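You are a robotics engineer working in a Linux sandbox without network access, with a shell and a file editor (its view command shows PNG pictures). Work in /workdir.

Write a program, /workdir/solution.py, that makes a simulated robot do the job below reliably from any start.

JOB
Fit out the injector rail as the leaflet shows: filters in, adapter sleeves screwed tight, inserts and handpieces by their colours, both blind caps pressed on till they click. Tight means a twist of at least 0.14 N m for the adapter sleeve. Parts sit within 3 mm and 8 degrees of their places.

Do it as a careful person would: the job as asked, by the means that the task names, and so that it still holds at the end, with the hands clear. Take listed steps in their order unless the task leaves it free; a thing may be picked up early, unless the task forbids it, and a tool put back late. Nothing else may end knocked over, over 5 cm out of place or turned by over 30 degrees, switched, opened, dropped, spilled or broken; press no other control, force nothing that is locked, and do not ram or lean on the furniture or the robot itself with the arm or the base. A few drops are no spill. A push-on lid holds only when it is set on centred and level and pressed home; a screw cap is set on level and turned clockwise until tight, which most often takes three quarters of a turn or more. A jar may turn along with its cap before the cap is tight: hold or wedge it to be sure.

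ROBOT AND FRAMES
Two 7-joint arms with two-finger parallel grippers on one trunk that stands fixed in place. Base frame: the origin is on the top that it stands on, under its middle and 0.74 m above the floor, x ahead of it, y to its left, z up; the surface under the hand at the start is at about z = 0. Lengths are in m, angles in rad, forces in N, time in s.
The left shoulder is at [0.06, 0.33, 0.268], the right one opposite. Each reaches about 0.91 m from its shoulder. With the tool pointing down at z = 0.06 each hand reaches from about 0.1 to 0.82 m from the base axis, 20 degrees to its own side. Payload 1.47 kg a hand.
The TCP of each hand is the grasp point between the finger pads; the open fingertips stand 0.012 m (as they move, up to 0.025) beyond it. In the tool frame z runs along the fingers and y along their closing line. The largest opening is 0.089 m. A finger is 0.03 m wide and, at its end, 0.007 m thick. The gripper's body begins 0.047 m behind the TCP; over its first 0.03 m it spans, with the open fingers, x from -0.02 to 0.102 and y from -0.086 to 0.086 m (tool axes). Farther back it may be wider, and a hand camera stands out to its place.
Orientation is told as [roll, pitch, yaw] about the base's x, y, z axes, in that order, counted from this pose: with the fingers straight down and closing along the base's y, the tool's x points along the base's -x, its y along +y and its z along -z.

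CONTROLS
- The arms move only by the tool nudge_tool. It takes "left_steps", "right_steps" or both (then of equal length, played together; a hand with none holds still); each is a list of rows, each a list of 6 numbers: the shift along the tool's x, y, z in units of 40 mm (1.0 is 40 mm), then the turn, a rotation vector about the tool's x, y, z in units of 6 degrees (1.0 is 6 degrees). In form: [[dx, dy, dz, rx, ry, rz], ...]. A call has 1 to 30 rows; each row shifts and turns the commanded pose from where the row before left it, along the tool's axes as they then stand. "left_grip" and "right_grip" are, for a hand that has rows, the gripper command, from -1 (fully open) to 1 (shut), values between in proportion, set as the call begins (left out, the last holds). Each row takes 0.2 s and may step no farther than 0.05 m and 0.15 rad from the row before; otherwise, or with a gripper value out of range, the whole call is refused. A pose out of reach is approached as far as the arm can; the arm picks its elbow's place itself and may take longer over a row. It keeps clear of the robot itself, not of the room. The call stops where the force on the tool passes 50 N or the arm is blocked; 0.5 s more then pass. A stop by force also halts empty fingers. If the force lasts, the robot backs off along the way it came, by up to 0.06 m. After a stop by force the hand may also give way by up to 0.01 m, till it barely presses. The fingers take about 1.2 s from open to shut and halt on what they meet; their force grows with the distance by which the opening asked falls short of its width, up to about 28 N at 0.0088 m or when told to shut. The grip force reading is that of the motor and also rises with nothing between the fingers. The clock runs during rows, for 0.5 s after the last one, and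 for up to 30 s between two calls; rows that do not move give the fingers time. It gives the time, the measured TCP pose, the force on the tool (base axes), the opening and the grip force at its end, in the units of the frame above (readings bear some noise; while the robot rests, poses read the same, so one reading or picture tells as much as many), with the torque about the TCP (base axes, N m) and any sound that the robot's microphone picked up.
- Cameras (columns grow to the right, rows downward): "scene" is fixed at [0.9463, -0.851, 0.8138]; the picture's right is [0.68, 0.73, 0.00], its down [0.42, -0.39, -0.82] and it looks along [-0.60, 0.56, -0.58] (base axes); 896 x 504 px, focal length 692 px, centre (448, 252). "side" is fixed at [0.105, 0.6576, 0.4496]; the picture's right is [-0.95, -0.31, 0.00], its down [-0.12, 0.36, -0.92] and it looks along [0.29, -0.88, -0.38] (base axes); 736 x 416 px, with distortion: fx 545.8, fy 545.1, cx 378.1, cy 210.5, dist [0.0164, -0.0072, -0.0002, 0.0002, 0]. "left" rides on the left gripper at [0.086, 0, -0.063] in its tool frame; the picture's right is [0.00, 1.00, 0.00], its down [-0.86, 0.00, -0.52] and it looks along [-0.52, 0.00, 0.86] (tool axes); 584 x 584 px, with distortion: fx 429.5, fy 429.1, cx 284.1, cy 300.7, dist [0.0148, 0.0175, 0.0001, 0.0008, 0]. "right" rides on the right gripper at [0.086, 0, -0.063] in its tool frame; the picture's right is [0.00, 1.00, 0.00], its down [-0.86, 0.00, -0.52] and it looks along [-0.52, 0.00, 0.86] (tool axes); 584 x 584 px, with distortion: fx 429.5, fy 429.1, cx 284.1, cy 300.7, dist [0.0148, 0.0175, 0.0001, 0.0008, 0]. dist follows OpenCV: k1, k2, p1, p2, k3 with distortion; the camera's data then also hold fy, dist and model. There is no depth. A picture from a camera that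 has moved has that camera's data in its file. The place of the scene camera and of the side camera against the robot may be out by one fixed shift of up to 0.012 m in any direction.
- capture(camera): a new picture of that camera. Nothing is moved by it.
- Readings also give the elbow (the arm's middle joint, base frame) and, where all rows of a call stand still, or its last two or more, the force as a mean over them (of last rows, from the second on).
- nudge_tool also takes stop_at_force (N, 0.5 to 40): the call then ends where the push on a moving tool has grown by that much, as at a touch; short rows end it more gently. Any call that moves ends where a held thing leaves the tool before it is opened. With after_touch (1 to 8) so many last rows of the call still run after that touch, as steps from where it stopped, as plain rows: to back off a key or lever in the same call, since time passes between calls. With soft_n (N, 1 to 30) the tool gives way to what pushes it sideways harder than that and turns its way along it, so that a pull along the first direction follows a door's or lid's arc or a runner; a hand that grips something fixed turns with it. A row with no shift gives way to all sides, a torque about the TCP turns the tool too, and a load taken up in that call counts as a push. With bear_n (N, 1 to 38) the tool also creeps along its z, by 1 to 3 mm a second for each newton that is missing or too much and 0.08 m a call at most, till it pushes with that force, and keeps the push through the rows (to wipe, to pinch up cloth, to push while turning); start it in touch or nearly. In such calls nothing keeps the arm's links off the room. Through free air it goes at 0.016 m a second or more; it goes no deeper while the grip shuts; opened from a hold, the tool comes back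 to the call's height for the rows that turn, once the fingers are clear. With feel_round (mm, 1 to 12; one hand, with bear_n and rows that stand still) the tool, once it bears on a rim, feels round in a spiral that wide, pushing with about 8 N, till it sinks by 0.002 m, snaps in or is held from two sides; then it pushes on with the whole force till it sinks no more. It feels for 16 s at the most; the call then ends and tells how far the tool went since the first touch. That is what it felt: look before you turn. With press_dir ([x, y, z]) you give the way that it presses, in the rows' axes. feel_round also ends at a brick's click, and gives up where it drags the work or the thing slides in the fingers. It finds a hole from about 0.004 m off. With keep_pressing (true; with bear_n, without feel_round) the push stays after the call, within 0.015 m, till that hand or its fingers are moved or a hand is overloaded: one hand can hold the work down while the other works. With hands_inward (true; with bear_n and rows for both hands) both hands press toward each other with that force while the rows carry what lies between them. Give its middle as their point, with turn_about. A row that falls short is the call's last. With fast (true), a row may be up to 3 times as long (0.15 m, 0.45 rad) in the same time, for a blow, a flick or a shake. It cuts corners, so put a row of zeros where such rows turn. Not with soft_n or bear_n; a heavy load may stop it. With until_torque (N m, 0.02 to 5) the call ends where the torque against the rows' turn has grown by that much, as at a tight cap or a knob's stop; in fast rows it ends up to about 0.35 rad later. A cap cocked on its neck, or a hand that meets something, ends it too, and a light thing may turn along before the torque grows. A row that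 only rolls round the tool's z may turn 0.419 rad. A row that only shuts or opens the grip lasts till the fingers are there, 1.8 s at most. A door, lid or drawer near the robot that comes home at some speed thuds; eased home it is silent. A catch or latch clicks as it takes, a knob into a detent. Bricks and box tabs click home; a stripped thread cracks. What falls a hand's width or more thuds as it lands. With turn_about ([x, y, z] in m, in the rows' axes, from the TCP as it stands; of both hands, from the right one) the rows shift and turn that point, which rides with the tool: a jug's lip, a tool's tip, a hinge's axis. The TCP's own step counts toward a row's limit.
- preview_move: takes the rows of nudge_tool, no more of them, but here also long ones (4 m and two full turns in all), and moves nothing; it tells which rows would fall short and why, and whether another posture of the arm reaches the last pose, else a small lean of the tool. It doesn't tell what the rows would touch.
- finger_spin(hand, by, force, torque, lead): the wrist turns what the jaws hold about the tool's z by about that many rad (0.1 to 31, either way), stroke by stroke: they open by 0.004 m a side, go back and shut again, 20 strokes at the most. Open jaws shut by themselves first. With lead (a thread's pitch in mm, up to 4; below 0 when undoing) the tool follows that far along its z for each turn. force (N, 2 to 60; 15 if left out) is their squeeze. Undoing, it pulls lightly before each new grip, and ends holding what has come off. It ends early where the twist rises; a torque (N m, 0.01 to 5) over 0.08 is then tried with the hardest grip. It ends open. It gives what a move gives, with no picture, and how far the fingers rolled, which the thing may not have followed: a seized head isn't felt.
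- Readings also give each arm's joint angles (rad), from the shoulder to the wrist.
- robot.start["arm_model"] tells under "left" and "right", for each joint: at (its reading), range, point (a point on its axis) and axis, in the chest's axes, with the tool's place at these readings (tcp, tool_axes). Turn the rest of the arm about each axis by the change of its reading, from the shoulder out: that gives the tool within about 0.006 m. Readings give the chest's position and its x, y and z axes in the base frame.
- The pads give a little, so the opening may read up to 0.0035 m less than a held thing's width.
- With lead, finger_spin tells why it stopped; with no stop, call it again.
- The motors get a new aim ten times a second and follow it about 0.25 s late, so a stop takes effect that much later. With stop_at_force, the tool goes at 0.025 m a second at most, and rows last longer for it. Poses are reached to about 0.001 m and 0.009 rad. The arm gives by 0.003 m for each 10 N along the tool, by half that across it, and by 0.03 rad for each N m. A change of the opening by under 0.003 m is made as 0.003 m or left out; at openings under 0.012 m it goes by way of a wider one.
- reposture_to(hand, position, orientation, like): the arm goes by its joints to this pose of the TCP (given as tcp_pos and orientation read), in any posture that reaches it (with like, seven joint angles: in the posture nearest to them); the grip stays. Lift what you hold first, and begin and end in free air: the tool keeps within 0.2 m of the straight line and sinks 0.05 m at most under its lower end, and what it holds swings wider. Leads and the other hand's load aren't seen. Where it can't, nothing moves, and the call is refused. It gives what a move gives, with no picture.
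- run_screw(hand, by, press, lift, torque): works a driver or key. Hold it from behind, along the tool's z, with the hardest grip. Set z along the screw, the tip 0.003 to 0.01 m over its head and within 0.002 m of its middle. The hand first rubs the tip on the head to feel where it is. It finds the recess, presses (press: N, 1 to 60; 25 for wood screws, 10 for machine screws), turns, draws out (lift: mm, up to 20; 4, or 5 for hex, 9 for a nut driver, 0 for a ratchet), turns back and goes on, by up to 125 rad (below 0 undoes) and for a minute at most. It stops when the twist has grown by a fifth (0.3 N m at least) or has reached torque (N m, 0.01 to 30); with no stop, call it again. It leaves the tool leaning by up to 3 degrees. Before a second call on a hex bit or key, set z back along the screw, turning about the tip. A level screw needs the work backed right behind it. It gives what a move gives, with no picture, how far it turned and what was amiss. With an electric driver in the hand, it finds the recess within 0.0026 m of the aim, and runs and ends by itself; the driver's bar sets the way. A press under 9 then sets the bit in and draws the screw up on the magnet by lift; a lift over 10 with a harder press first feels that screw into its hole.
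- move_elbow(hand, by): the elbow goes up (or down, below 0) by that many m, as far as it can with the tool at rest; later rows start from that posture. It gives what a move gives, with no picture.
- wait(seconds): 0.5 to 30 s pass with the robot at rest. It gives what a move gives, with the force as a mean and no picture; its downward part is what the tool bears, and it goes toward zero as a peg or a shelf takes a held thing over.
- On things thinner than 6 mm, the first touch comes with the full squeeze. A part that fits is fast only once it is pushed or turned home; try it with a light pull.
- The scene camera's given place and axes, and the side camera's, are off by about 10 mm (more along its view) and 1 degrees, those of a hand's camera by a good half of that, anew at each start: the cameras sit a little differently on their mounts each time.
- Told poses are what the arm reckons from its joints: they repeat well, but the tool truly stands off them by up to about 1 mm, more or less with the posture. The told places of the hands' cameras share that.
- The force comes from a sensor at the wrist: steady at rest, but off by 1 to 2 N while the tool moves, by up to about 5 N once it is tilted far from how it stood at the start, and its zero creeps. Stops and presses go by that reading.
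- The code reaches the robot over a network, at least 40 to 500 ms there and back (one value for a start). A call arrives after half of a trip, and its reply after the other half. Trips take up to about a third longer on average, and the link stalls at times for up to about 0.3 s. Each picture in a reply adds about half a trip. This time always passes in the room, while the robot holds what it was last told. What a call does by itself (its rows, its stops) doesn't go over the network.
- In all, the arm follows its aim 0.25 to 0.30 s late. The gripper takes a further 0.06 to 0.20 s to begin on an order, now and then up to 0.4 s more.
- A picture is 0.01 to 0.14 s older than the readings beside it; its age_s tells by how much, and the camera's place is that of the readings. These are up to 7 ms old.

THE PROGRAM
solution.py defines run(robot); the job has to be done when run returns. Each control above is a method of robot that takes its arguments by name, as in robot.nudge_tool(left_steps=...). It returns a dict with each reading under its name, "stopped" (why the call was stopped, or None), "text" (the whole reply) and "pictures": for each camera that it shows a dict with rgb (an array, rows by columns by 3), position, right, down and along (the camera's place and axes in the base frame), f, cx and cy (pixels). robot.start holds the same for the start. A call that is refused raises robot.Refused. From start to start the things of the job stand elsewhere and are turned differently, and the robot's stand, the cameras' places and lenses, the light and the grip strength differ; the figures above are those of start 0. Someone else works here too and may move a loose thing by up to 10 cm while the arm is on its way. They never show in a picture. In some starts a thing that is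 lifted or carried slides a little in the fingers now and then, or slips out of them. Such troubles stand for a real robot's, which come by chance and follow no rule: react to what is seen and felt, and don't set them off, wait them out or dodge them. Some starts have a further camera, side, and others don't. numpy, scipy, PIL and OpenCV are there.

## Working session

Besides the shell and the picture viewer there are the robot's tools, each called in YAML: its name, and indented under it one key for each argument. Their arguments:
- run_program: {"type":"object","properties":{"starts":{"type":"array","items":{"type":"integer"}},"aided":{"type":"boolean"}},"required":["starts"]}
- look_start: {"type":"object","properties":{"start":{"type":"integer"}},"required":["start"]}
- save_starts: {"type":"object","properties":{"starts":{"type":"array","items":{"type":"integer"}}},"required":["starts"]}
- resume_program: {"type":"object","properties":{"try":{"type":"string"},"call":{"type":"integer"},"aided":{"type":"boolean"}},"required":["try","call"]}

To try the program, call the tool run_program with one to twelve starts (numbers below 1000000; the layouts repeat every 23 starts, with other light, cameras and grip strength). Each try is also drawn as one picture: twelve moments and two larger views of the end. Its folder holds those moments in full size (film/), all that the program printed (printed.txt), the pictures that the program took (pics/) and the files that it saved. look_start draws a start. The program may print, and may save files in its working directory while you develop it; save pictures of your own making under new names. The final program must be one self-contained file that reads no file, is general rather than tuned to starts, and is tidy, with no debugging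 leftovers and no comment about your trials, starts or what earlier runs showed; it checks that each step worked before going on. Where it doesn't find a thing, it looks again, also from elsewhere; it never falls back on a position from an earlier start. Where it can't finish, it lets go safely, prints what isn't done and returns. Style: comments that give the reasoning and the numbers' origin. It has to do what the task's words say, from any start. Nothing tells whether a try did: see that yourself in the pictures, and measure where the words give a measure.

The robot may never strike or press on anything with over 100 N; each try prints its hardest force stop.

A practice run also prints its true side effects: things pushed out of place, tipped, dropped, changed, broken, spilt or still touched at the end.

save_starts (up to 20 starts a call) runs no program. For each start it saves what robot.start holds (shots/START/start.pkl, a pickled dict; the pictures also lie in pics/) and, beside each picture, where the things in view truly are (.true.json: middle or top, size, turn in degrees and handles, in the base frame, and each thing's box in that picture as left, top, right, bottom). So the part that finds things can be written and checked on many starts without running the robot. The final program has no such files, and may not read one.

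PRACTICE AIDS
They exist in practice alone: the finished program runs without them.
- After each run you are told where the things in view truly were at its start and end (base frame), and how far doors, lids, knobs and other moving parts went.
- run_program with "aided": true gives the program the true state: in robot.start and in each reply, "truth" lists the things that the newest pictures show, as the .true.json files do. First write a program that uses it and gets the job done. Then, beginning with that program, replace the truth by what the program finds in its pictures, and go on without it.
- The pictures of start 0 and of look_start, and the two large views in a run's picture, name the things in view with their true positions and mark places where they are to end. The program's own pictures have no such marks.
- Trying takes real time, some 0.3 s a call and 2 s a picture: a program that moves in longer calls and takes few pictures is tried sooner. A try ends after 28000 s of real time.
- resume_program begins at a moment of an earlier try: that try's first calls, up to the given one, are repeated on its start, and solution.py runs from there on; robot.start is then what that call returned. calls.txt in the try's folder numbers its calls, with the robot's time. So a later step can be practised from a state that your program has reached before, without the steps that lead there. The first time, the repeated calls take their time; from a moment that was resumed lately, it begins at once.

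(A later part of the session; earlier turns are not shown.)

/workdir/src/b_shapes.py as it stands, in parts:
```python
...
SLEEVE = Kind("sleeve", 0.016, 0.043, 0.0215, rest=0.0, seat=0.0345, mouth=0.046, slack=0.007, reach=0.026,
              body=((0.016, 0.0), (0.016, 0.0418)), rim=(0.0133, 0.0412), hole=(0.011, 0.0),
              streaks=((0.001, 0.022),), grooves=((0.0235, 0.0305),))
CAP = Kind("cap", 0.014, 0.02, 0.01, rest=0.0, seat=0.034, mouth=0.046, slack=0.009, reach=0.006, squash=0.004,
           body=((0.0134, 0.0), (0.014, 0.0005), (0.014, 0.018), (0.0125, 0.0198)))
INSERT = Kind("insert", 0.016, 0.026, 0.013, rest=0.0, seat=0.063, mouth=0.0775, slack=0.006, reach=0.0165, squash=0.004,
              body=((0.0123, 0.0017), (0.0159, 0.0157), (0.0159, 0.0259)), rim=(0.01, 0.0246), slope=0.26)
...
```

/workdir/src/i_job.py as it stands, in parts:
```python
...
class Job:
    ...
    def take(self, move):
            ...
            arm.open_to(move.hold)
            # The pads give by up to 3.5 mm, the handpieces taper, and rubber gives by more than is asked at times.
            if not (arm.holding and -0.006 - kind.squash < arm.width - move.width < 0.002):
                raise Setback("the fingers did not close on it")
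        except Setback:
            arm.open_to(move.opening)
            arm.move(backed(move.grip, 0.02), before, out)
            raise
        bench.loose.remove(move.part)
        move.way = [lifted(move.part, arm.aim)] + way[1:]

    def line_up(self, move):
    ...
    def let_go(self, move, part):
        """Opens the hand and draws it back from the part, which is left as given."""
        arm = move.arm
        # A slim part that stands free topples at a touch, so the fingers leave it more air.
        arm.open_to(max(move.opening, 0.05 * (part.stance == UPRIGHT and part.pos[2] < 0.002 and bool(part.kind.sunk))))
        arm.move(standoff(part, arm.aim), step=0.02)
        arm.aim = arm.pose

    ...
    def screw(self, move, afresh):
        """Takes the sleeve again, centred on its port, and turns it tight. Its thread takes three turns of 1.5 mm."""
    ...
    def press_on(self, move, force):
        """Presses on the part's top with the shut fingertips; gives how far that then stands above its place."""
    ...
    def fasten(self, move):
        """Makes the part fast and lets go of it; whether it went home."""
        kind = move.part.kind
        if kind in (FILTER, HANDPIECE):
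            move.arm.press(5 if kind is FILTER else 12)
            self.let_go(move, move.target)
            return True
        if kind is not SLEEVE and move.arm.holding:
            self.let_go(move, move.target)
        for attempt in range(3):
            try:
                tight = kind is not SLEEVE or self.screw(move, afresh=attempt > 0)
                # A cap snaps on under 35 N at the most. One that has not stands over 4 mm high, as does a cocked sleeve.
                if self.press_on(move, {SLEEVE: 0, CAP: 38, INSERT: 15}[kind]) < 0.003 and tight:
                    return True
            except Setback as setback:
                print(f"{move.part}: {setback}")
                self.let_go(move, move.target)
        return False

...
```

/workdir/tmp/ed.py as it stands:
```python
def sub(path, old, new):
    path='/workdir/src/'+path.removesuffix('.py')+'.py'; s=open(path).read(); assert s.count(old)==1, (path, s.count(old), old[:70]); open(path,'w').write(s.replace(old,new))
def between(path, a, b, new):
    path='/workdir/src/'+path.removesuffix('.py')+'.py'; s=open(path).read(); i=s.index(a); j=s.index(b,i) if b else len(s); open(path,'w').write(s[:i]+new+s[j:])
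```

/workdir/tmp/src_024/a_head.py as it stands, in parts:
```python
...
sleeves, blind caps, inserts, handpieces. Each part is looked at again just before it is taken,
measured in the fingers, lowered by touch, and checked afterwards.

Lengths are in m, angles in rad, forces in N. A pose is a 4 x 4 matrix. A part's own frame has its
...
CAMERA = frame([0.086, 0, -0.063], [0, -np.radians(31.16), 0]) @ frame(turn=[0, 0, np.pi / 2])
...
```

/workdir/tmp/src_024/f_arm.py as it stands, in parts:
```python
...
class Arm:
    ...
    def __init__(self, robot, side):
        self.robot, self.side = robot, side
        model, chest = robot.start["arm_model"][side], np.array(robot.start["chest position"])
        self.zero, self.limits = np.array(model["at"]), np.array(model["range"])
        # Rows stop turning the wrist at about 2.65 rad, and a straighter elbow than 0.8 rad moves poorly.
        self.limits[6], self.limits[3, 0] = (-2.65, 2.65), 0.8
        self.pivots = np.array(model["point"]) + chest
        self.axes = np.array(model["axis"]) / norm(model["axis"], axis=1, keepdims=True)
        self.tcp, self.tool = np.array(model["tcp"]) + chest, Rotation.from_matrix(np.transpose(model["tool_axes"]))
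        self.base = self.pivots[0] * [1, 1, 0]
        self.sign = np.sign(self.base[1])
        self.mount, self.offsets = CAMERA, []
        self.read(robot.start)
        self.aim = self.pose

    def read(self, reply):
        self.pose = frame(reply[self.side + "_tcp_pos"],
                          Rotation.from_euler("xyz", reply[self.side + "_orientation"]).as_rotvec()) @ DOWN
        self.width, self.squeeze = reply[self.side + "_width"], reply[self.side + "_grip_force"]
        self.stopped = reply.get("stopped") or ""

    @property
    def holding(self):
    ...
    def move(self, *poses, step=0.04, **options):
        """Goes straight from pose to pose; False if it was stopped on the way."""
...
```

```bash
cd /workdir && cat src/c_view.py src/d_find.py src/e_calibrate.py
```

```text
# ---------------------------------------------------------------------------------------------
# Pictures
# ---------------------------------------------------------------------------------------------

def slopes(rgb, scale=1.0):
    """Edge direction as a doubled angle (cos, sin), near length 1 on any clear edge and near 0 elsewhere.

    Steel is brighter or darker than its background by turns, so only the direction is of use.
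    Slopes under 0.03 of the bench's brightness per pixel are mostly grain.
    """
    dx, dy = cv2.Sobel(rgb, -1, 1, 0) * (scale / 8), cv2.Sobel(rgb, -1, 0, 1) * (scale / 8)
    xx, yy, xy = (dx * dx).mean(2), (dy * dy).mean(2), (dx * dy).mean(2)
    return np.dstack([xx - yy, 2 * xy]) / (xx + yy + 0.03 ** 2)[..., None]


class View:
    """A hand camera's picture, freed of distortion and colour cast, with the hand's pose and opening."""

    def __init__(self, picture, hand, width, mount):
        self.hand, self.width = hand, width
        self.screens = []   # blocks of known things, which hide what lies behind them
        self.lens = np.array([[picture["f"], 0, picture["cx"]],
                              [0, picture.get("fy", picture["f"]), picture["cy"]], [0, 0, 1]], float)
        self.size = np.array(picture["rgb"].shape[1::-1])
        maps = cv2.initUndistortRectifyMap(self.lens, np.array(picture.get("dist", np.zeros(5)), float), None,
                                           self.lens, tuple(self.size.tolist()), cv2.CV_32FC1)
        rgb = cv2.remap(picture["rgb"].astype(np.float32), *maps, cv2.INTER_CUBIC, borderMode=cv2.BORDER_REPLICATE)
        # Above the fingers the picture is mostly grey bench, which sets the white and the unit of brightness.
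        rgb = np.maximum(rgb, 1)
        self.rgb = rgb / np.median(rgb[:self.size[1] * 2 // 3].reshape(-1, 3), axis=0)
        smooth = cv2.GaussianBlur(self.rgb, (0, 0), 0.8)
        self.grey = smooth.mean(2)
        self.slopes = {blur: cv2.GaussianBlur(slopes(smooth), (0, 0), blur) for blur in (0.5, 1.5, 3)}
        hue, saturation, value = cv2.split(cv2.cvtColor(smooth, cv2.COLOR_RGB2HSV))
        # The parts' colours are saturated to 0.4 or more, the tooth block's to 0.3, and the filters' cream to 0.12.
        self.tinted = (saturation > 0.24) & (saturation * value > 0.1)
        vivid = (saturation > 0.38) & (saturation * value > 0.12)
        self.colours = {name: vivid & (abs((hue - h + 180) % 360 - 180) < 22) for name, h in HUES.items()}
        self.set_mount(mount)

    def set_mount(self, mount):
        """Takes the camera's pose in the tool frame, and marks the pixels that the fingers leave clear."""
        self.pose = self.hand @ mount
        self.pos = self.pose[:3, 3]
        self.from_base, self.from_tool = inv(self.pose), inv(mount)
        y, z = self.width / 2, tip_depth(self.width)
        plate = grid([-0.016, 0.016], [y, y + 0.007], [z - 0.0015, -0.04])
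        block = grid([-0.012, 0.011], [y, y + 0.016], [z - 0.011, -0.045])
        link = np.vstack([grid([-0.012, 0.016], [y, y + 0.022], [z - 0.035]), grid([0.016], [y, y + 0.055], [-0.045])])
        clear = np.ones(self.size[::-1], np.uint8)
        for corners in (plate, block, link):
            for side in (-1, 1):
                pixels = self.pixels(apply(self.from_tool, corners * [1, side, 1]))
                cv2.fillConvexPoly(clear, cv2.convexHull(pixels.astype(np.int32)), 0)
        self.clear = cv2.erode(clear, np.ones((5, 5)), borderValue=0) > 0

    def pixels(self, in_camera):
        scaled = in_camera @ self.lens.T
        return scaled[..., :2] / np.maximum(scaled[..., 2:], 1e-3)

    def project(self, points):
        return self.pixels(apply(self.from_base, points))

    def rays(self, pixels):
        rays = np.c_[pixels, np.ones(len(pixels))] @ inv(self.lens).T @ self.pose[:3, :3].T
        return rays / norm(rays, axis=1, keepdims=True)

    def on_level(self, pixel, z):
        ray = self.rays([pixel])[0]
        return self.pos + ray * (z - self.pos[2]) / min(ray[2], -0.05)

    def sample(self, image, pixels):
        index = np.clip(np.rint(pixels), 0, self.size - 1).astype(int)
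        return image[index[..., 1], index[..., 0]]

    def frames(self, points):
        """For each point, whether it lies in the picture and clear of the fingers."""
        return self.sample(self.clear, self.project(points))

    def shows(self, points):
        """For each point, whether it is in clear sight."""
        return self.frames(points) & (clearance(np.linspace(points, self.pos, 50, axis=1), self.screens) > 0)

    def at(self, image, points):
        """The image's values at those of the points that are in clear sight."""
        return self.sample(image, self.project(points))[self.shows(points)]

    def trace(self, to_camera, points, tangents):
        """Pixels and pixel normals of an outline."""
        pixels = self.pixels(apply(to_camera, points))
        along = self.pixels(apply(to_camera, points + 1e-4 * tangents)) - pixels
        along /= norm(along, axis=1, keepdims=True) + 1e-12
        return pixels, np.c_[-along[:, 1], along[:, 0]]

    def support(self, pixels, normals, blur):
        """How well the picture's edges run across these normals at these pixels, from -1 to 1."""
        doubled = np.c_[normals[:, 0] ** 2 - normals[:, 1] ** 2, 2 * normals[:, 0] * normals[:, 1]]
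        return (self.sample(self.slopes[blur], pixels) * doubled).sum(-1)

    def edges(self, pixels, normals, reach):
        """The best edge within reach pixels across an outline: where it is, and whether it is clear."""
        steps = np.arange(-reach - 2, reach + 2.01, 0.5)
        across = pixels[:, None] + steps[:, None] * normals[:, None]
        along = (normals[:, ::-1] * [1, -1])[:, None]
        profile = np.mean([cv2.remap(self.rgb, (across + k * along).astype(np.float32), None, cv2.INTER_LINEAR,
                                     borderMode=cv2.BORDER_REPLICATE) for k in (-1.5, 0, 1.5)], axis=0)
        slope = np.sqrt((ndimage.gaussian_filter1d(2 * profile, 1.4, axis=1, order=1) ** 2).mean(2))
        before, here, after = slope[:, 3:-5], slope[:, 4:-4], slope[:, 5:-3]
        peaks = here * (here >= before) * (here >= after)
        best = np.arange(len(pixels)), np.argmax(peaks * np.exp(-0.5 * (steps[4:-4] / reach) ** 2), axis=1)
        vertex = 0.5 * (before - after)[best] / ((before - 2 * here + after)[best] - 1e-9)
        offset = steps[4:-4][best[1]] + 0.5 * np.clip(vertex, -1, 1)
        inside = ((pixels > 4) & (pixels < self.size - 5)).all(1)
        return pixels + offset[:, None] * normals, inside & (peaks[best] > 0.025)

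    def matches(self, z, patterns, size, least, centre=None, span=0.36):
        """Where edges on the level z follow one of the patterns: (strength, middle, which one), strongest first.

        A pattern gives, for places x, y up to size from its middle, the doubled angle of the edge's normal as a
        complex number, and 0 where it has no edge.
        """
        pixel = (self.pos[2] - z) / self.lens[0, 0]
        cell = max(0.0004, 0.75 * pixel)
        centre = self.on_level(self.size / 2, z) if centre is None else centre
        corner, count = centre[:2] - span, int(2 * span / cell) + 1
        to_picture = self.lens @ self.from_base[:3] @ [[cell, 0, corner[0]], [0, cell, corner[1]], [0, 0, z], [0, 0, 1]]
        plan = cv2.warpPerspective(self.rgb, to_picture, (count, count), borderMode=cv2.BORDER_REPLICATE,
                                   flags=cv2.INTER_LINEAR | cv2.WARP_INVERSE_MAP)
        cos, sin = cv2.split(slopes(cv2.GaussianBlur(plan, (0, 0), 0.5 * pixel / cell), pixel / cell))
        half = int(size / cell) + 2
        y, x = np.mgrid[-half:half + 1, -half:half + 1] * cell
        kernels = [kernel / abs(kernel).sum() for kernel in (pattern(x, y, cell) for pattern in patterns)]
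        each = np.array([cv2.filter2D(cos, -1, kernel.real) + cv2.filter2D(sin, -1, kernel.imag) for kernel in kernels])
        match, found = each.max(0), []
        for i, j in np.argwhere(((match >= cv2.dilate(match, np.ones((half, half)))) & (match > least))[3:-3, 3:-3]):
            patch = match[i:i + 7, j:j + 7]
            row, column = ndimage.center_of_mass(np.maximum(patch - 0.85 * patch[3, 3], 0))
            middle = np.r_[corner + cell * np.array([j + column, i + row]), z]
            if self.frames(middle + circle(size)).mean() > 0.8:
                found.append((float(patch[3, 3]), middle, each[:, i + 3, j + 3].argmax()))
        return sorted(found, key=lambda match: -match[0])

    def rings(self, z, inner, outer, least, *where):
        """The middles of level rings at height z with edges between two radii, strongest first."""
        def ring(x, y, cell):
            r = np.hypot(x, y)
            return np.clip(np.minimum(r - inner, outer - r) / cell + 0.5, 0, 1) * np.exp(2j * np.arctan2(y, x))

        return [middle for _, middle, _ in self.matches(z, [ring], outer, least, *where)]

    def blobs(self, mask, z, smallest, largest):
        """Middles, taken at height z, of the mask's patches whose area lies between two sizes (m^2)."""
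        _, _, stats, middles = cv2.connectedComponentsWithStats((mask & self.clear).astype(np.uint8))
        for area, middle in zip(stats[1:, cv2.CC_STAT_AREA], middles[1:]):
            point = self.on_level(middle, z)
            depth = apply(self.from_base, point)[2]
            if smallest < area * (depth / self.lens[0, 0]) ** 2 < largest and norm(point - self.pos) < 0.65:
                yield point


# ---------------------------------------------------------------------------------------------
# Finding things in pictures
# ---------------------------------------------------------------------------------------------

def face_of(view, part):
    """Points that show the part's own colour: on the end that is up, or on the near side of its middle."""
    kind = part.kind
    if kind is HANDPIECE or part.stance == LYING:
        eye = apply(inv(part.pose), view.pos)[:2]
        near = circle(1.0)[:, :2] @ eye >= 0.6 * norm(eye)
        return np.vstack([circle(min(kind.radius, 0.01), kind.middle + z)[near] for z in (-0.003, 0, 0.003)])
    return circle(kind.radius * (0.85 if kind is INSERT else 0.6), kind.height if part.stance == UPRIGHT else 0)


def colour_support(view, part, poses):
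    """For a coloured part in each of these like poses, the share of its face that shows its colour.

    Bare steel follows a handpiece's band, which tells it from the insert under it, so colour there counts against it.
    """
    def share(points):
        return view.sample(view.colours[part.colour], view.project([apply(pose, points) for pose in poses])).mean(1)

    face = face_of(view, part)
    return share(face) - (part.kind is HANDPIECE) * share(face + 0.012 * UP)


def marking_support(view, kind, poses):
    """For a part in each of these like poses, how well its streaks show, and how well its grooves."""
    support = []
    for points, tangents in markings(kind, apply(inv(poses[0]), view.pos)):
        _, normals = view.trace(view.from_base @ poses[0], points, tangents)
        support.append(view.support(view.project([apply(pose, points) for pose in poses]), normals, 1.5).mean(1))
    return np.array(support).reshape(-1, len(poses))


def fit_part(view, part, moved, spread, trials=None, above=-1.0):
    """The part with its outline laid onto the picture's edges; its score is the share of the outline that fits.

    moved(x) is its pose for a few free numbers x, which are 0 for the pose it has and likely to lie within
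    spread of that. The best of the trials for x is the start. The outline counts from z = above up.
    """
    x = np.zeros(len(spread))
    for reach in (3, 2, 1.5) if trials is None else (None, 3, 2, 1.5):
        points, tangents = part_outline(part.kind, apply(inv(moved(x)), view.pos))
        shown = view.shows(apply(moved(x), points)) & (points[:, 2] > above)
        points, tangents = points[shown], tangents[shown]
        if len(points) < max(10, 0.3 * len(shown)):
            return part.at(part.pose)
        pixels, normals = view.trace(view.from_base @ moved(x), points, tangents)
        if reach is None:
            poses = [moved(trial) for trial in trials]
            merit = view.support(view.project([apply(pose, points) for pose in poses]), normals, 1.5).mean(1)
            if part.colour:
                merit += colour_support(view, part, poses)
            elif part.stance == LYING:
                merit += 0.3 * marking_support(view, part.kind, poses).sum(0)
            x = trials[merit.argmax()]
            continue
        found, clear = view.edges(pixels, normals, reach)

        def misfit(y):
            return ((view.project(apply(moved(y), points)) - found) * normals).sum(1)[clear]

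        # Neighbouring points err alike, so the outline counts as eight measurements, each good to half a pixel.
        weight = np.sqrt(8 / len(points))
        x = least_squares(lambda y: np.r_[weight * np.arctan(misfit(y) / 0.5), y / spread], x, x_scale=spread).x
    pixels, normals = view.trace(view.from_base @ moved(x), points, tangents)
    fits = (abs(misfit(x)) < 1) & (view.support(pixels, normals, 0.5)[clear] > 0.2)
    return Part(part.kind, part.colour, moved(x), float(fits.sum() / len(points)))


def darker(view, part, inner, outer, z):
    """How bright a small circle across the part's axis is against a wider one."""
    inside, outside = (view.sample(view.grey, view.project(apply(part.pose, circle(r, z)))) for r in (inner, outer))
    return np.percentile(inside, 5) / np.percentile(outside, 25)


def bore_shows(view, sleeve):
    """Whether a standing sleeve's bore shows dark in its floor; it does to 25 or 35 degrees off the axis."""
    return darker(view, sleeve, 0.0015, 0.006, 0.028 if sleeve.stance == UPRIGHT else 0.025) < 0.6


def coloured_like(view, part):
    """Whether the picture's colours at the part's place are those of its kind."""
    kind, face = part.kind, apply(part.pose, face_of(view, part))
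    grey = view.at(view.grey, face)
    if len(grey) <= 0.3 * len(face):
        return False
    if kind is HANDPIECE:   # from a steep angle only half of the band shows, but on the rail an empty insert gives 0.7
        return colour_support(view, part, [part.pose])[0] > (0.8 if part.pos[2] > 0.05 else 0.35)
    if kind is INSERT:
        return view.at(view.colours[part.colour], face).mean() > 0.8
    if view.at(view.tinted, face).mean() > 0.3:
        return False
    if kind is CAP:     # where the rail's shade fills the picture, all else comes out brighter
        round_it = view.sample(view.grey, view.project(part.mark + circle(0.024)))
        return np.percentile(grey, 90) < 0.5 * max(1, np.percentile(round_it, 60))
    if kind is FILTER and part.stance == LYING:
        red, _, blue = view.at(view.rgb, face).mean(0)
        return grey.mean() > 0.75 and red > 1.04 * blue     # it is cream: 8 % redder than the bench
< truncated lines 263-320 >
...is thought."""
    def merit(way):
        if way.stance == LYING:
            return way.score + marking_support(view, way.kind, [way.pose]).sum()
        if way.kind is CAP:     # both ways have one outline, but the hole is darker than the rim
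            return (darker(view, way, 0.005, 0.012, CAP.height * (way.stance == UPRIGHT)) - 0.65) * way.stance
        return way.score

    seen = locate(view, part, within)
    if part.kind in (FILTER, HANDPIECE):    # the one is alike at both ends, the other is not mistaken
        return seen
    other = locate(view, part.on_bench(part.mark, part.heading + np.pi, -part.stance), within)
    return other if other and (not seen or merit(other) > merit(seen) + 0.05) else seen


def see_held(view, part):
    """The held part as it sits now: it may have slid between the pads or swung about them."""
    pads = view.hand @ frame(apply(inv(view.hand) @ part.pose, UP * part.kind.reach))

    def moved(x):
        return pads @ frame([x[0], 0, 0], [0, x[2], 0]) @ inv(pads) @ part.pose @ frame(-UP * x[1])

    unmoved = fit_part(view, part, moved, [0.0005, 0.001, 0.02])
    trials = grid(np.arange(-0.004, 0.0041, 0.001), np.arange(-0.006, 0.4 * part.kind.height, 0.001), [-0.12, 0, 0.12])
    slid = fit_part(view, part, moved, [0.001, 0.02, 0.05], trials)
    # What it was when the fingers closed on it is known better than a picture tells, unless that no longer fits.
    return slid if slid.score > max(unmoved.score + 0.25, 0.6) else part


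def standing(view, kind, colour, middle, within):
    """The part that stands at this mark, in its holder or on the bench; or None.

    A holder is dark grey round it and the bench light grey: teeth and printed pictures have neither.
    """
    radius, top = {FILTER: (0.012, 0.012), HANDPIECE: (0.018, 0.03)}.get(kind, (0.024, 0.0))
    places = [(kind.rest, top, view.grey < 0.72), (0, 0, view.grey > 0.72)] if kind.sunk else [(0, 0, True)]
    for rest, level, fitting in places:
        point = view.on_level(view.project(middle), middle[2] + rest - kind.rest) * [1, 1, 0]
        round_it = view.at(fitting & ~view.tinted, point + circle(radius, level))
        if len(round_it) > 20 and round_it.mean() > 0.55:
            return locate(view, Part(kind, colour, frame(point + UP * rest)), within)
    return None


def lying_handpiece(view, colour, middle):
    """The handpiece that lies on its side with its band at this mark, or None."""
    middle = view.on_level(view.project(middle), HANDPIECE.radius)
    poses = [tilted(HANDPIECE, middle, heading, 0) for heading in np.radians(np.arange(0, 360, 3))]
    # Streaks of light run along its steel, which reaches twice as far beyond the band one way as the other.
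    support = [marking_support(view, HANDPIECE, [pose]).mean() for pose in poses]
    return locate(view, Part(HANDPIECE, colour, poses[np.argmax(support)]), 0.003) if max(support) > 0.25 else None


def seen_from_above(view, part):
    """The pose of an upright handpiece right under the camera: a bent one's glinting head sticks out over its body."""
    back = np.array([point for point in circle(0.0097, 0.04) if point[0] > -0.005])
    points, tangents = strokes([[(-0.003, y, 0.105), (-0.016, y, 0.105)] for y in (-0.005, 0.005)], 0.0005)
    points, tangents = np.vstack([points, back]), np.vstack([tangents, np.cross(UP, back) / 0.0097])
    head = grid(np.linspace(-0.014, -0.003, 6), np.linspace(-0.003, 0.003, 4), [0.105])
    glints = cv2.GaussianBlur(norm(view.slopes[0.5], axis=2), (0, 0), 1)
    shifts, matches = grid(*[np.linspace(-0.005, 0.005, 21)] * 2, [0])[:, None], []
    for heading in np.radians(np.arange(0, 360, 2)):
        pose = frame(part.pos, UP * heading)
        _, normals = view.trace(view.from_base @ pose, points, tangents)
        merit = (view.support(view.project(apply(pose, points) + shifts), normals, 1.5).mean(1)
                 + 0.5 * view.sample(glints, view.project(apply(pose, head) + shifts)).mean(1))
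        matches.append((merit.max(), frame(shifts[merit.argmax(), 0]) @ pose))
    return max(matches, key=lambda match: match[0])[1]


def best_of(parts):
    return max(filter(None, parts), key=lambda part: part.score, default=None)


def find_parts(view):
    """All parts that wait in this picture. The least ring strengths lie between those of parts and of look-alikes."""
    parts = [standing(view, SLEEVE, "", middle, 0.002) for middle in view.rings(0.0418, 0.0128, 0.0162, 0.4)
             if bore_shows(view, Part(SLEEVE, "", frame(middle * [1, 1, 0])))]
    parts += [standing(view, CAP, "", middle, 0.006) for middle in view.rings(0.012, 0.0125, 0.015, 0.2)]
    parts += [standing(view, FILTER, "", middle, 0.002) for middle in view.rings(0.027, 0.0045, 0.0065, 0.7)]
    for colour, mask in view.colours.items():
        parts += [standing(view, INSERT, colour, middle, 0.006) for middle in view.blobs(mask, 0.018, 2e-4, 15e-4)]
        for middle in view.blobs(mask, 0.043, 2e-5, 3.5e-4):
            # Only the band's near side shows, so an upright axis lies about 7 mm behind the patch.
            away = (middle - view.pos) * [1, 1, 0]
            parts.append(best_of([standing(view, HANDPIECE, colour, middle + 0.007 * away / norm(away), 0.006),
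                                  lying_handpiece(view, colour, middle)]))
    return [part for part in parts if part]


def find_fallen(view, kind, colour):
    """The short parts of this sort that lie on their side or stand on their head, within 0.25 of the camera's foot."""
    sort, headings, where = Part(kind, colour, np.eye(4)), np.radians(np.arange(0, 180, 15)), (view.pos, 0.25)
    patterns = [lying_pattern(kind, heading) for heading in headings]
    # The pattern tells the heading of a long part; a squat one looks much the same across as along.
    guesses = [sort.on_bench(middle, heading, LYING)
               for _, middle, k in view.matches(1.3 * kind.radius, patterns, kind.height / 2 + 0.007, 0.2, *where)
               for heading in (headings[k:k + 1] if kind.height > 2 * kind.radius else headings)]
    if kind is not FILTER:
        guesses += [sort.on_bench(middle, 0, UPENDED)
                    for middle in view.rings(kind.height, 0.7 * kind.radius, kind.radius, 0.2, *where)]
    # Model teeth and the corners of their block have bright colour round them.
    found = filter(None, [either_way_up(view, guess, 0.006) for guess in guesses if coloured_like(view, guess)
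                          and view.sample(view.tinted, view.project(guess.mark + circle(0.026))).mean() < 0.3])
    return [part for part in found if kind is not SLEEVE or part.stance == LYING or bore_shows(view, part)]


def bare(view, spots, radius):
    """For each spot, whether the picture shows nothing but plain bench that far round it."""
    disc = grid(*[np.linspace(-radius, radius, 21)] * 2, [0])
    pixels = view.project(spots[:, None] + disc[norm(disc, axis=1) <= radius])
    plain = view.clear & ~view.tinted & (view.grey > 0.65) & (norm(view.slopes[1.5], axis=2) < 0.35)
    return view.sample(plain, pixels).all(1) & view.shows(spots) & (norm(spots - view.pos, axis=1) < 0.55)


def find_rail(view):
    """The rail's pose, with x away from the robot, from a row of six evenly spaced port rims; or None."""
    rims = np.array(view.rings(PORTS[0, 2], 0.006, 0.0098, 0.3)[:30])
    best, best_support = None, 0.3
    for a, b in combinations(rims, 2):
        # Before it is calibrated, a camera's scale may be off by 7 %. Glare may hide one of the rims.
        scale = norm(b - a) / 0.3
        if abs(scale - 1) > 0.1 or (norm(np.linspace(a, b, 6)[:, None] - rims, axis=2).min(1) < 0.004).sum() < 5:
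            continue
        across = np.cross(b - a, UP)
        across *= np.sign(across @ (a + b))
        rail = frame((a + b) / 2 * [1, 1, 0], UP * np.arctan2(across[1], across[0]))
        # A loose part may stand in line with the ports, so the rail's edges must show at both ends.
        ends = [strokes([[(x, end * 0.13, 0.032), (x, end * 0.18, 0.032)] for x in (-0.02, 0.02)], 0.004) for end in (-1, 1)]
        support = min(view.support(*view.trace(view.from_base @ rail, points * [scale, scale, 1], tangents), 1.5).mean()
                      for points, tangents in ends)
        if support > best_support:
            best, best_support = rail, support
    return best


def finger_misfit(views, mount, reach):
    """Finds the fingers' edges near where this mount puts them; gives their misfit (pixels) for any mount."""
    matches = []
    for view in views:
        points, tangents = finger_outline(view.width)
        pixels, normals = view.trace(inv(mount), points, tangents)
        found, clear = view.edges(pixels, normals, reach)
        matches.append((points[clear], found[clear], normals[clear]))
    points, found, normals = map(np.vstack, zip(*matches))
    return lambda other: ((views[0].pixels(apply(inv(other), points)) - found) * normals).sum(1)


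def mount_from_fingers(views):
    """The camera's pose in the tool frame, from pictures of its own fingers at several openings."""
    # The told place is off by up to 10 mm across the view and 20 mm along it, and its axes by about 0.01 rad.
    across = np.arange(-0.016, 0.0161, 0.0012)
    shifts, support = grid(across, across, np.arange(-0.03, 0.031, 0.003)), 0
    for view in views:
        points, tangents = (rows[::3] for rows in finger_outline(view.width))
        _, normals = view.trace(inv(CAMERA), points, tangents)
        support += view.support(view.pixels(apply(inv(CAMERA), points) - shifts[:, None]), normals, 3).mean(1)
    x = np.r_[shifts[support.argmax()], 0, 0, 0]
    for reach in (6, 4, 2, 2):
        misfit = finger_misfit(views, CAMERA @ frame(x[:3], x[3:]), reach)
        x = least_squares(lambda y: np.r_[misfit(CAMERA @ frame(y[:3], y[3:])) / 0.3, y[3:] / 0.01], x,
                          loss="cauchy", x_scale=1e-3).x
    return CAMERA @ frame(x[:3], x[3:])


def port_near(view, point, within):
    """The middle of the bare port's rim that this picture shows within that distance of the point, or None."""
    if view.frames(point + circle(0.012)).all():
        for middle in view.rings(point[2], 0.006, 0.0098, 0.35, point, within + 0.015):
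            if apart(middle, point) < within:
                return middle
    return None


def mount_and_rail(views, mount, rail):
    """Refines both from pictures of the rail at four turns of the wrist.

    The fingers alone leave the camera's pitch uncertain by 0.01 rad; the ports must stay put while the
    wrist turns, which settles it. The weights are the scatter of each kind of measurement.
    """
    for within in (0.025, 0.006):
        sightings = []
        for view in views:
            view.set_mount(mount)
            for k, point in enumerate(apply(rail, PORTS)):
                middle = port_near(view, point, within)
                if middle is not None:
                    sightings.append((view, k, view.project(middle)))
        if len({view for view, _, _ in sightings}) < 3 or len({k for _, k, _ in sightings}) < 3:
            raise Setback("too few of the rail's ports showed to calibrate a camera")
        fingers = finger_misfit(views, mount, 2)

        def misfit(x):
            moved, ports = mount @ frame(x[:3], x[3:6]), apply(rail @ frame(x[6:9], UP * x[9]), PORTS)
            seen = [view.pixels(apply(inv(view.hand @ moved), ports[k])) - pixel for view, k, pixel in sightings]
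            return np.r_[fingers(moved), np.ravel(seen) / 0.5, x[8] / 0.0006]

        x = least_squares(misfit, np.zeros(10), loss="soft_l1", x_scale=1e-3).x
        mount, rail = mount @ frame(x[:3], x[3:6]), rail @ frame([x[6], x[7], 0], UP * x[9])
    return mount, rail


def read_labels(views, rail):
    """The colours of the labels under the four middle ports, on the rail's -x side; None unless all show."""
    colours = []
    for port in PORTS[1:5]:
        label = apply(rail, grid([-0.0204], port[1] + np.linspace(-0.01, 0.01, 7), [0.017, 0.02, 0.023]))
        facing = [view for view in views if apply(inv(rail), view.pos)[0] < -0.05]
        votes = {colour: sum(view.at(view.colours[colour], label).sum() for view in facing) for colour in HUES}
        colour = max(votes, key=votes.get)
        if votes[colour] < max(10, 0.7 * sum(votes.values())):
            return None
        colours.append(colour)
    return colours if len(set(colours)) == 4 else None


def textured_points(views):
    """Points in space that two of the pictures show alike; most are print on a leaflet."""
    sift, features, points = cv2.SIFT_create(contrastThreshold=0.03), [], [np.zeros((0, 3))]
    for view in views:
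        keys, looks = sift.detectAndCompute(np.uint8(np.clip(150 * view.grey, 0, 255)), np.uint8(view.clear))
        if len(keys) > 2:
            features.append((view, view.rays([key.pt for key in keys]), looks))
    for (a, rays_a, looks_a), (b, rays_b, looks_b) in combinations(features, 2):
        pairs = [(best.queryIdx, best.trainIdx) for best, second in cv2.BFMatcher().knnMatch(looks_a, looks_b, k=2)
                 if best.distance < 0.8 * second.distance]
        if pairs and norm(b.pos - a.pos) > 0.06:
            u, v = rays_a[[i for i, _ in pairs]], rays_b[[j for _, j in pairs]]
            normal = np.cross(u, v)
            square = (normal ** 2).sum(1) + 1e-12
            depth = (np.cross(b.pos - a.pos, v) * normal).sum(1) / square
            meet = (abs(normal @ (b.pos - a.pos)) < 0.003 * np.sqrt(square)) & (depth > 0.1) & (depth < 0.8)
            points.append(a.pos + u[meet] * depth[meet, None])
    return np.vstack(points)


def find_leaflet(views):
    """The leaning leaflet: its pose (on its lower edge, y along it, z up the sheet) and half width; or None."""
    points = textured_points(views)
    points = points[(points[:, 2] > 0.01) & (points[:, 2] < 0.35)]
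    if len(points) < 30:
        return None
    a, b, c = points[np.random.default_rng(0).integers(len(points), size=(3, 2000))]
    normals = np.cross(b - a, c - a)
    normals /= norm(normals, axis=1, keepdims=True) + 1e-12
    on_plane = abs(normals @ points.T - (normals * a).sum(1, keepdims=True)) < 0.004
    on_plane[(abs(normals[:, 2]) < 0.3) | (abs(normals[:, 2]) > 0.7)] = False   # it leans by 17 to 45 degrees
    sheet = points[on_plane[on_plane.sum(1).argmax()]]
    if len(sheet) < 30:
        return None
    middle = sheet.mean(0)
    normal = np.linalg.svd(sheet - middle, full_matrices=False)[2][2]
    normal *= -np.sign(normal[2])
    pose = frame(middle, UP * np.arctan2(normal[1], normal[0])) @ frame(turn=[0, -np.arcsin(normal[2]), 0])
    ends = np.percentile(apply(inv(pose), sheet)[:, 1], [1, 99])
    # The print is 0.39 wide, and what did not show of it may lie at either end. Up to 0.045 of blank margin follows.
    half = max(np.ptp(ends) / 2, 0.39 - np.ptp(ends) / 2) + 0.045
    return pose @ frame([0, ends.mean(), -middle[2] / pose[2, 2]]), half
```

```bash
cd /workdir/tmp && cp -r ../src src_025 && cat > e1.py <<'E'
from ed import *
sub('f_arm','''        self.mount, self.offsets = CAMERA, []
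''','''        self.mount, self.offsets = CAMERA, []
        self.heard = ""     # the sounds during this arm's moves, since it last took a part
''')
sub('f_arm','''        self.stopped = reply.get("stopped") or ""
''','''        self.stopped = reply.get("stopped") or ""
        self.heard += str(reply.get("heard") or "")
''')
sub('i_job','''        bench.loose.remove(move.part)
        move.way =''','''        bench.loose.remove(move.part)
        arm.heard = ""
        move.way =''')
between('i_job','''        for attempt in range(3):
            try:
                tight = kind''','''            except Setback as setback:
                print(f"{move.part}: {setback}")
                self.let_go(move, move.target)
        return False''','''        for attempt in range(3):
            try:
                tight = kind is not SLEEVE or self.screw(move, afresh=attempt > 0)
                # A push fit takes 35 N at the most. A part that is cocked stands over 4 mm high.
                level = self.press_on(move, {SLEEVE: 0, CAP: 38, INSERT: 15}[kind]) < 0.003
                # A cap sinks by only 1 mm as it clicks on, so that is told by its sound.
                if tight and level and (kind is not CAP or "snap" in move.arm.heard):
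                    return True
''')
sub('a_head','''measured in the fingers, lowered by touch, and checked afterwards.
''','''measured in the fingers, lowered by touch, and checked afterwards. A part that has been moved or has
slipped from the fingers is looked for, stood up again if it has fallen over, and fitted anew.
''')
E
python3 e1.py && cd .. && grep -n "def fasten" -A22 src/i_job.py && ./build.sh && sed -n 88,150p src/d_find.py
```

```text
308:    def fasten(self, move):
309-        """Makes the part fast and lets go of it; whether it went home."""
310-        kind = move.part.kind
311-        if kind in (FILTER, HANDPIECE):
312-            move.arm.press(5 if kind is FILTER else 12)
313-            self.let_go(move, move.target)
314-            return True
315-        if kind is not SLEEVE and move.arm.holding:
316-            self.let_go(move, move.target)
317-        for attempt in range(3):
318-            try:
319-                tight = kind is not SLEEVE or self.screw(move, afresh=attempt > 0)
320-                # A push fit takes 35 N at the most. A part that is cocked stands over 4 mm high.
321-                level = self.press_on(move, {SLEEVE: 0, CAP: 38, INSERT: 15}[kind]) < 0.003
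322-                # A cap sinks by only 1 mm as it clicks on, so that is told by its sound.
323-                if tight and level and (kind is not CAP or "snap" in move.arm.heard):
324-                    return True
325-            except Setback as setback:
326-                print(f"{move.part}: {setback}")
327-                self.let_go(move, move.target)
328-        return False
329-
330-    # ---- The steps ----
2027 solution.py
    grey = view.at(view.grey, face)
    if len(grey) <= 0.3 * len(face):
        return False
    if kind is HANDPIECE:   # from a steep angle only half of the band shows, but on the rail an empty insert gives 0.7
        return colour_support(view, part, [part.pose])[0] > (0.8 if part.pos[2] > 0.05 else 0.35)
    if kind is INSERT:
        return view.at(view.colours[part.colour], face).mean() > 0.8
    if view.at(view.tinted, face).mean() > 0.3:
        return False
    if kind is CAP:     # where the rail's shade fills the picture, all else comes out brighter
        round_it = view.sample(view.grey, view.project(part.mark + circle(0.024)))
        return np.percentile(grey, 90) < 0.5 * max(1, np.percentile(round_it, 60))
    if kind is FILTER and part.stance == LYING:
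        red, _, blue = view.at(view.rgb, face).mean(0)
        return grey.mean() > 0.75 and red > 1.04 * blue     # it is cream: 8 % redder than the bench
    if kind is FILTER:
        return np.percentile(grey, 10) > 0.75
    if part.stance == LYING:
        return marking_support(view, kind, [part.pose])[0, 0] > 0.15
    rim = view.at(view.grey, part.pos * [1, 1, 0] + circle(0.0148, part.mark[2] + kind.middle))
    # Its rim mirrors the room and is mostly bright; with a good outline it need only be lighter than a cap.
    return len(rim) > 10 and np.percentile(rim, 75) > (0.45 if part.score > 0.5 else 0.65)


def looks_like(view, part):
    """Whether the part's outline fits well enough and its colours are right."""
    needed = 0.45
    if part.kind is SLEEVE and (part.stance == LYING or bore_shows(view, part)):
        needed = 0.3     # its steel may hardly stand out from the bench
    elif part.kind is HANDPIECE and part.stance == UPRIGHT and part.pos[2] < 0.002:
        needed = 0.38    # and so may a handpiece's foot
    elif part.kind is CAP and part.mark[2] < 0.02:
        needed = 0.75    # on the grey bench it shows nearly all of its outline, other black things up to 0.7 of it
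    elif part.kind is INSERT and part.stance != UPRIGHT:
        needed = 0.6     # an outline that is turned wrongly fits up to that
    return part.score >= needed and coloured_like(view, part)


def locate(view, part, within):
    """The part as this picture shows it, if it is within that distance of where it is thought to be; or None."""
    kind = part.kind
    step = max(0.001, 1.5 * norm(part.mark - view.pos) / view.lens[0, 0])
    span = np.linspace(-within, within, 1 + 2 * int(np.ceil(within / step)))
    if part.stance == LYING:
        seen = fit_lying(view, part, span)
    else:
        hidden = -1     # the height up to which it is sunk in its holder or its seat
        if part.stance == UPRIGHT and part.pos[2] > 0.002:
            hidden = kind.sunk if part.pos[2] < 0.02 else 0 if kind in (SLEEVE, CAP) else kind.mouth - kind.seat
        seen = fit_part(view, part, lambda x: frame([*x, 0]) @ part.pose, [0.01, 0.01], grid(span, span), hidden)
    return seen if looks_like(view, seen) else None


def fit_lying(view, part, span):
    """A part most often lies flat, but a handpiece may be propped on something and an insert rest on its flange."""
    kind = part.kind

    def moved(x):
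        shift, turn, tilt, lift = np.r_[x[:2], 0], x[2], *np.r_[x[3:], 0, 0][:2]
        mark = view.on_level(view.project(part.mark + shift), kind.radius + lift)
        return tilted(kind, mark, part.heading + turn, kind.slope + tilt)

    seen = other = fit_part(view, part, moved, [0.01, 0.01, 0.2], grid(span, span, [-0.12, 0, 0.12]))
```

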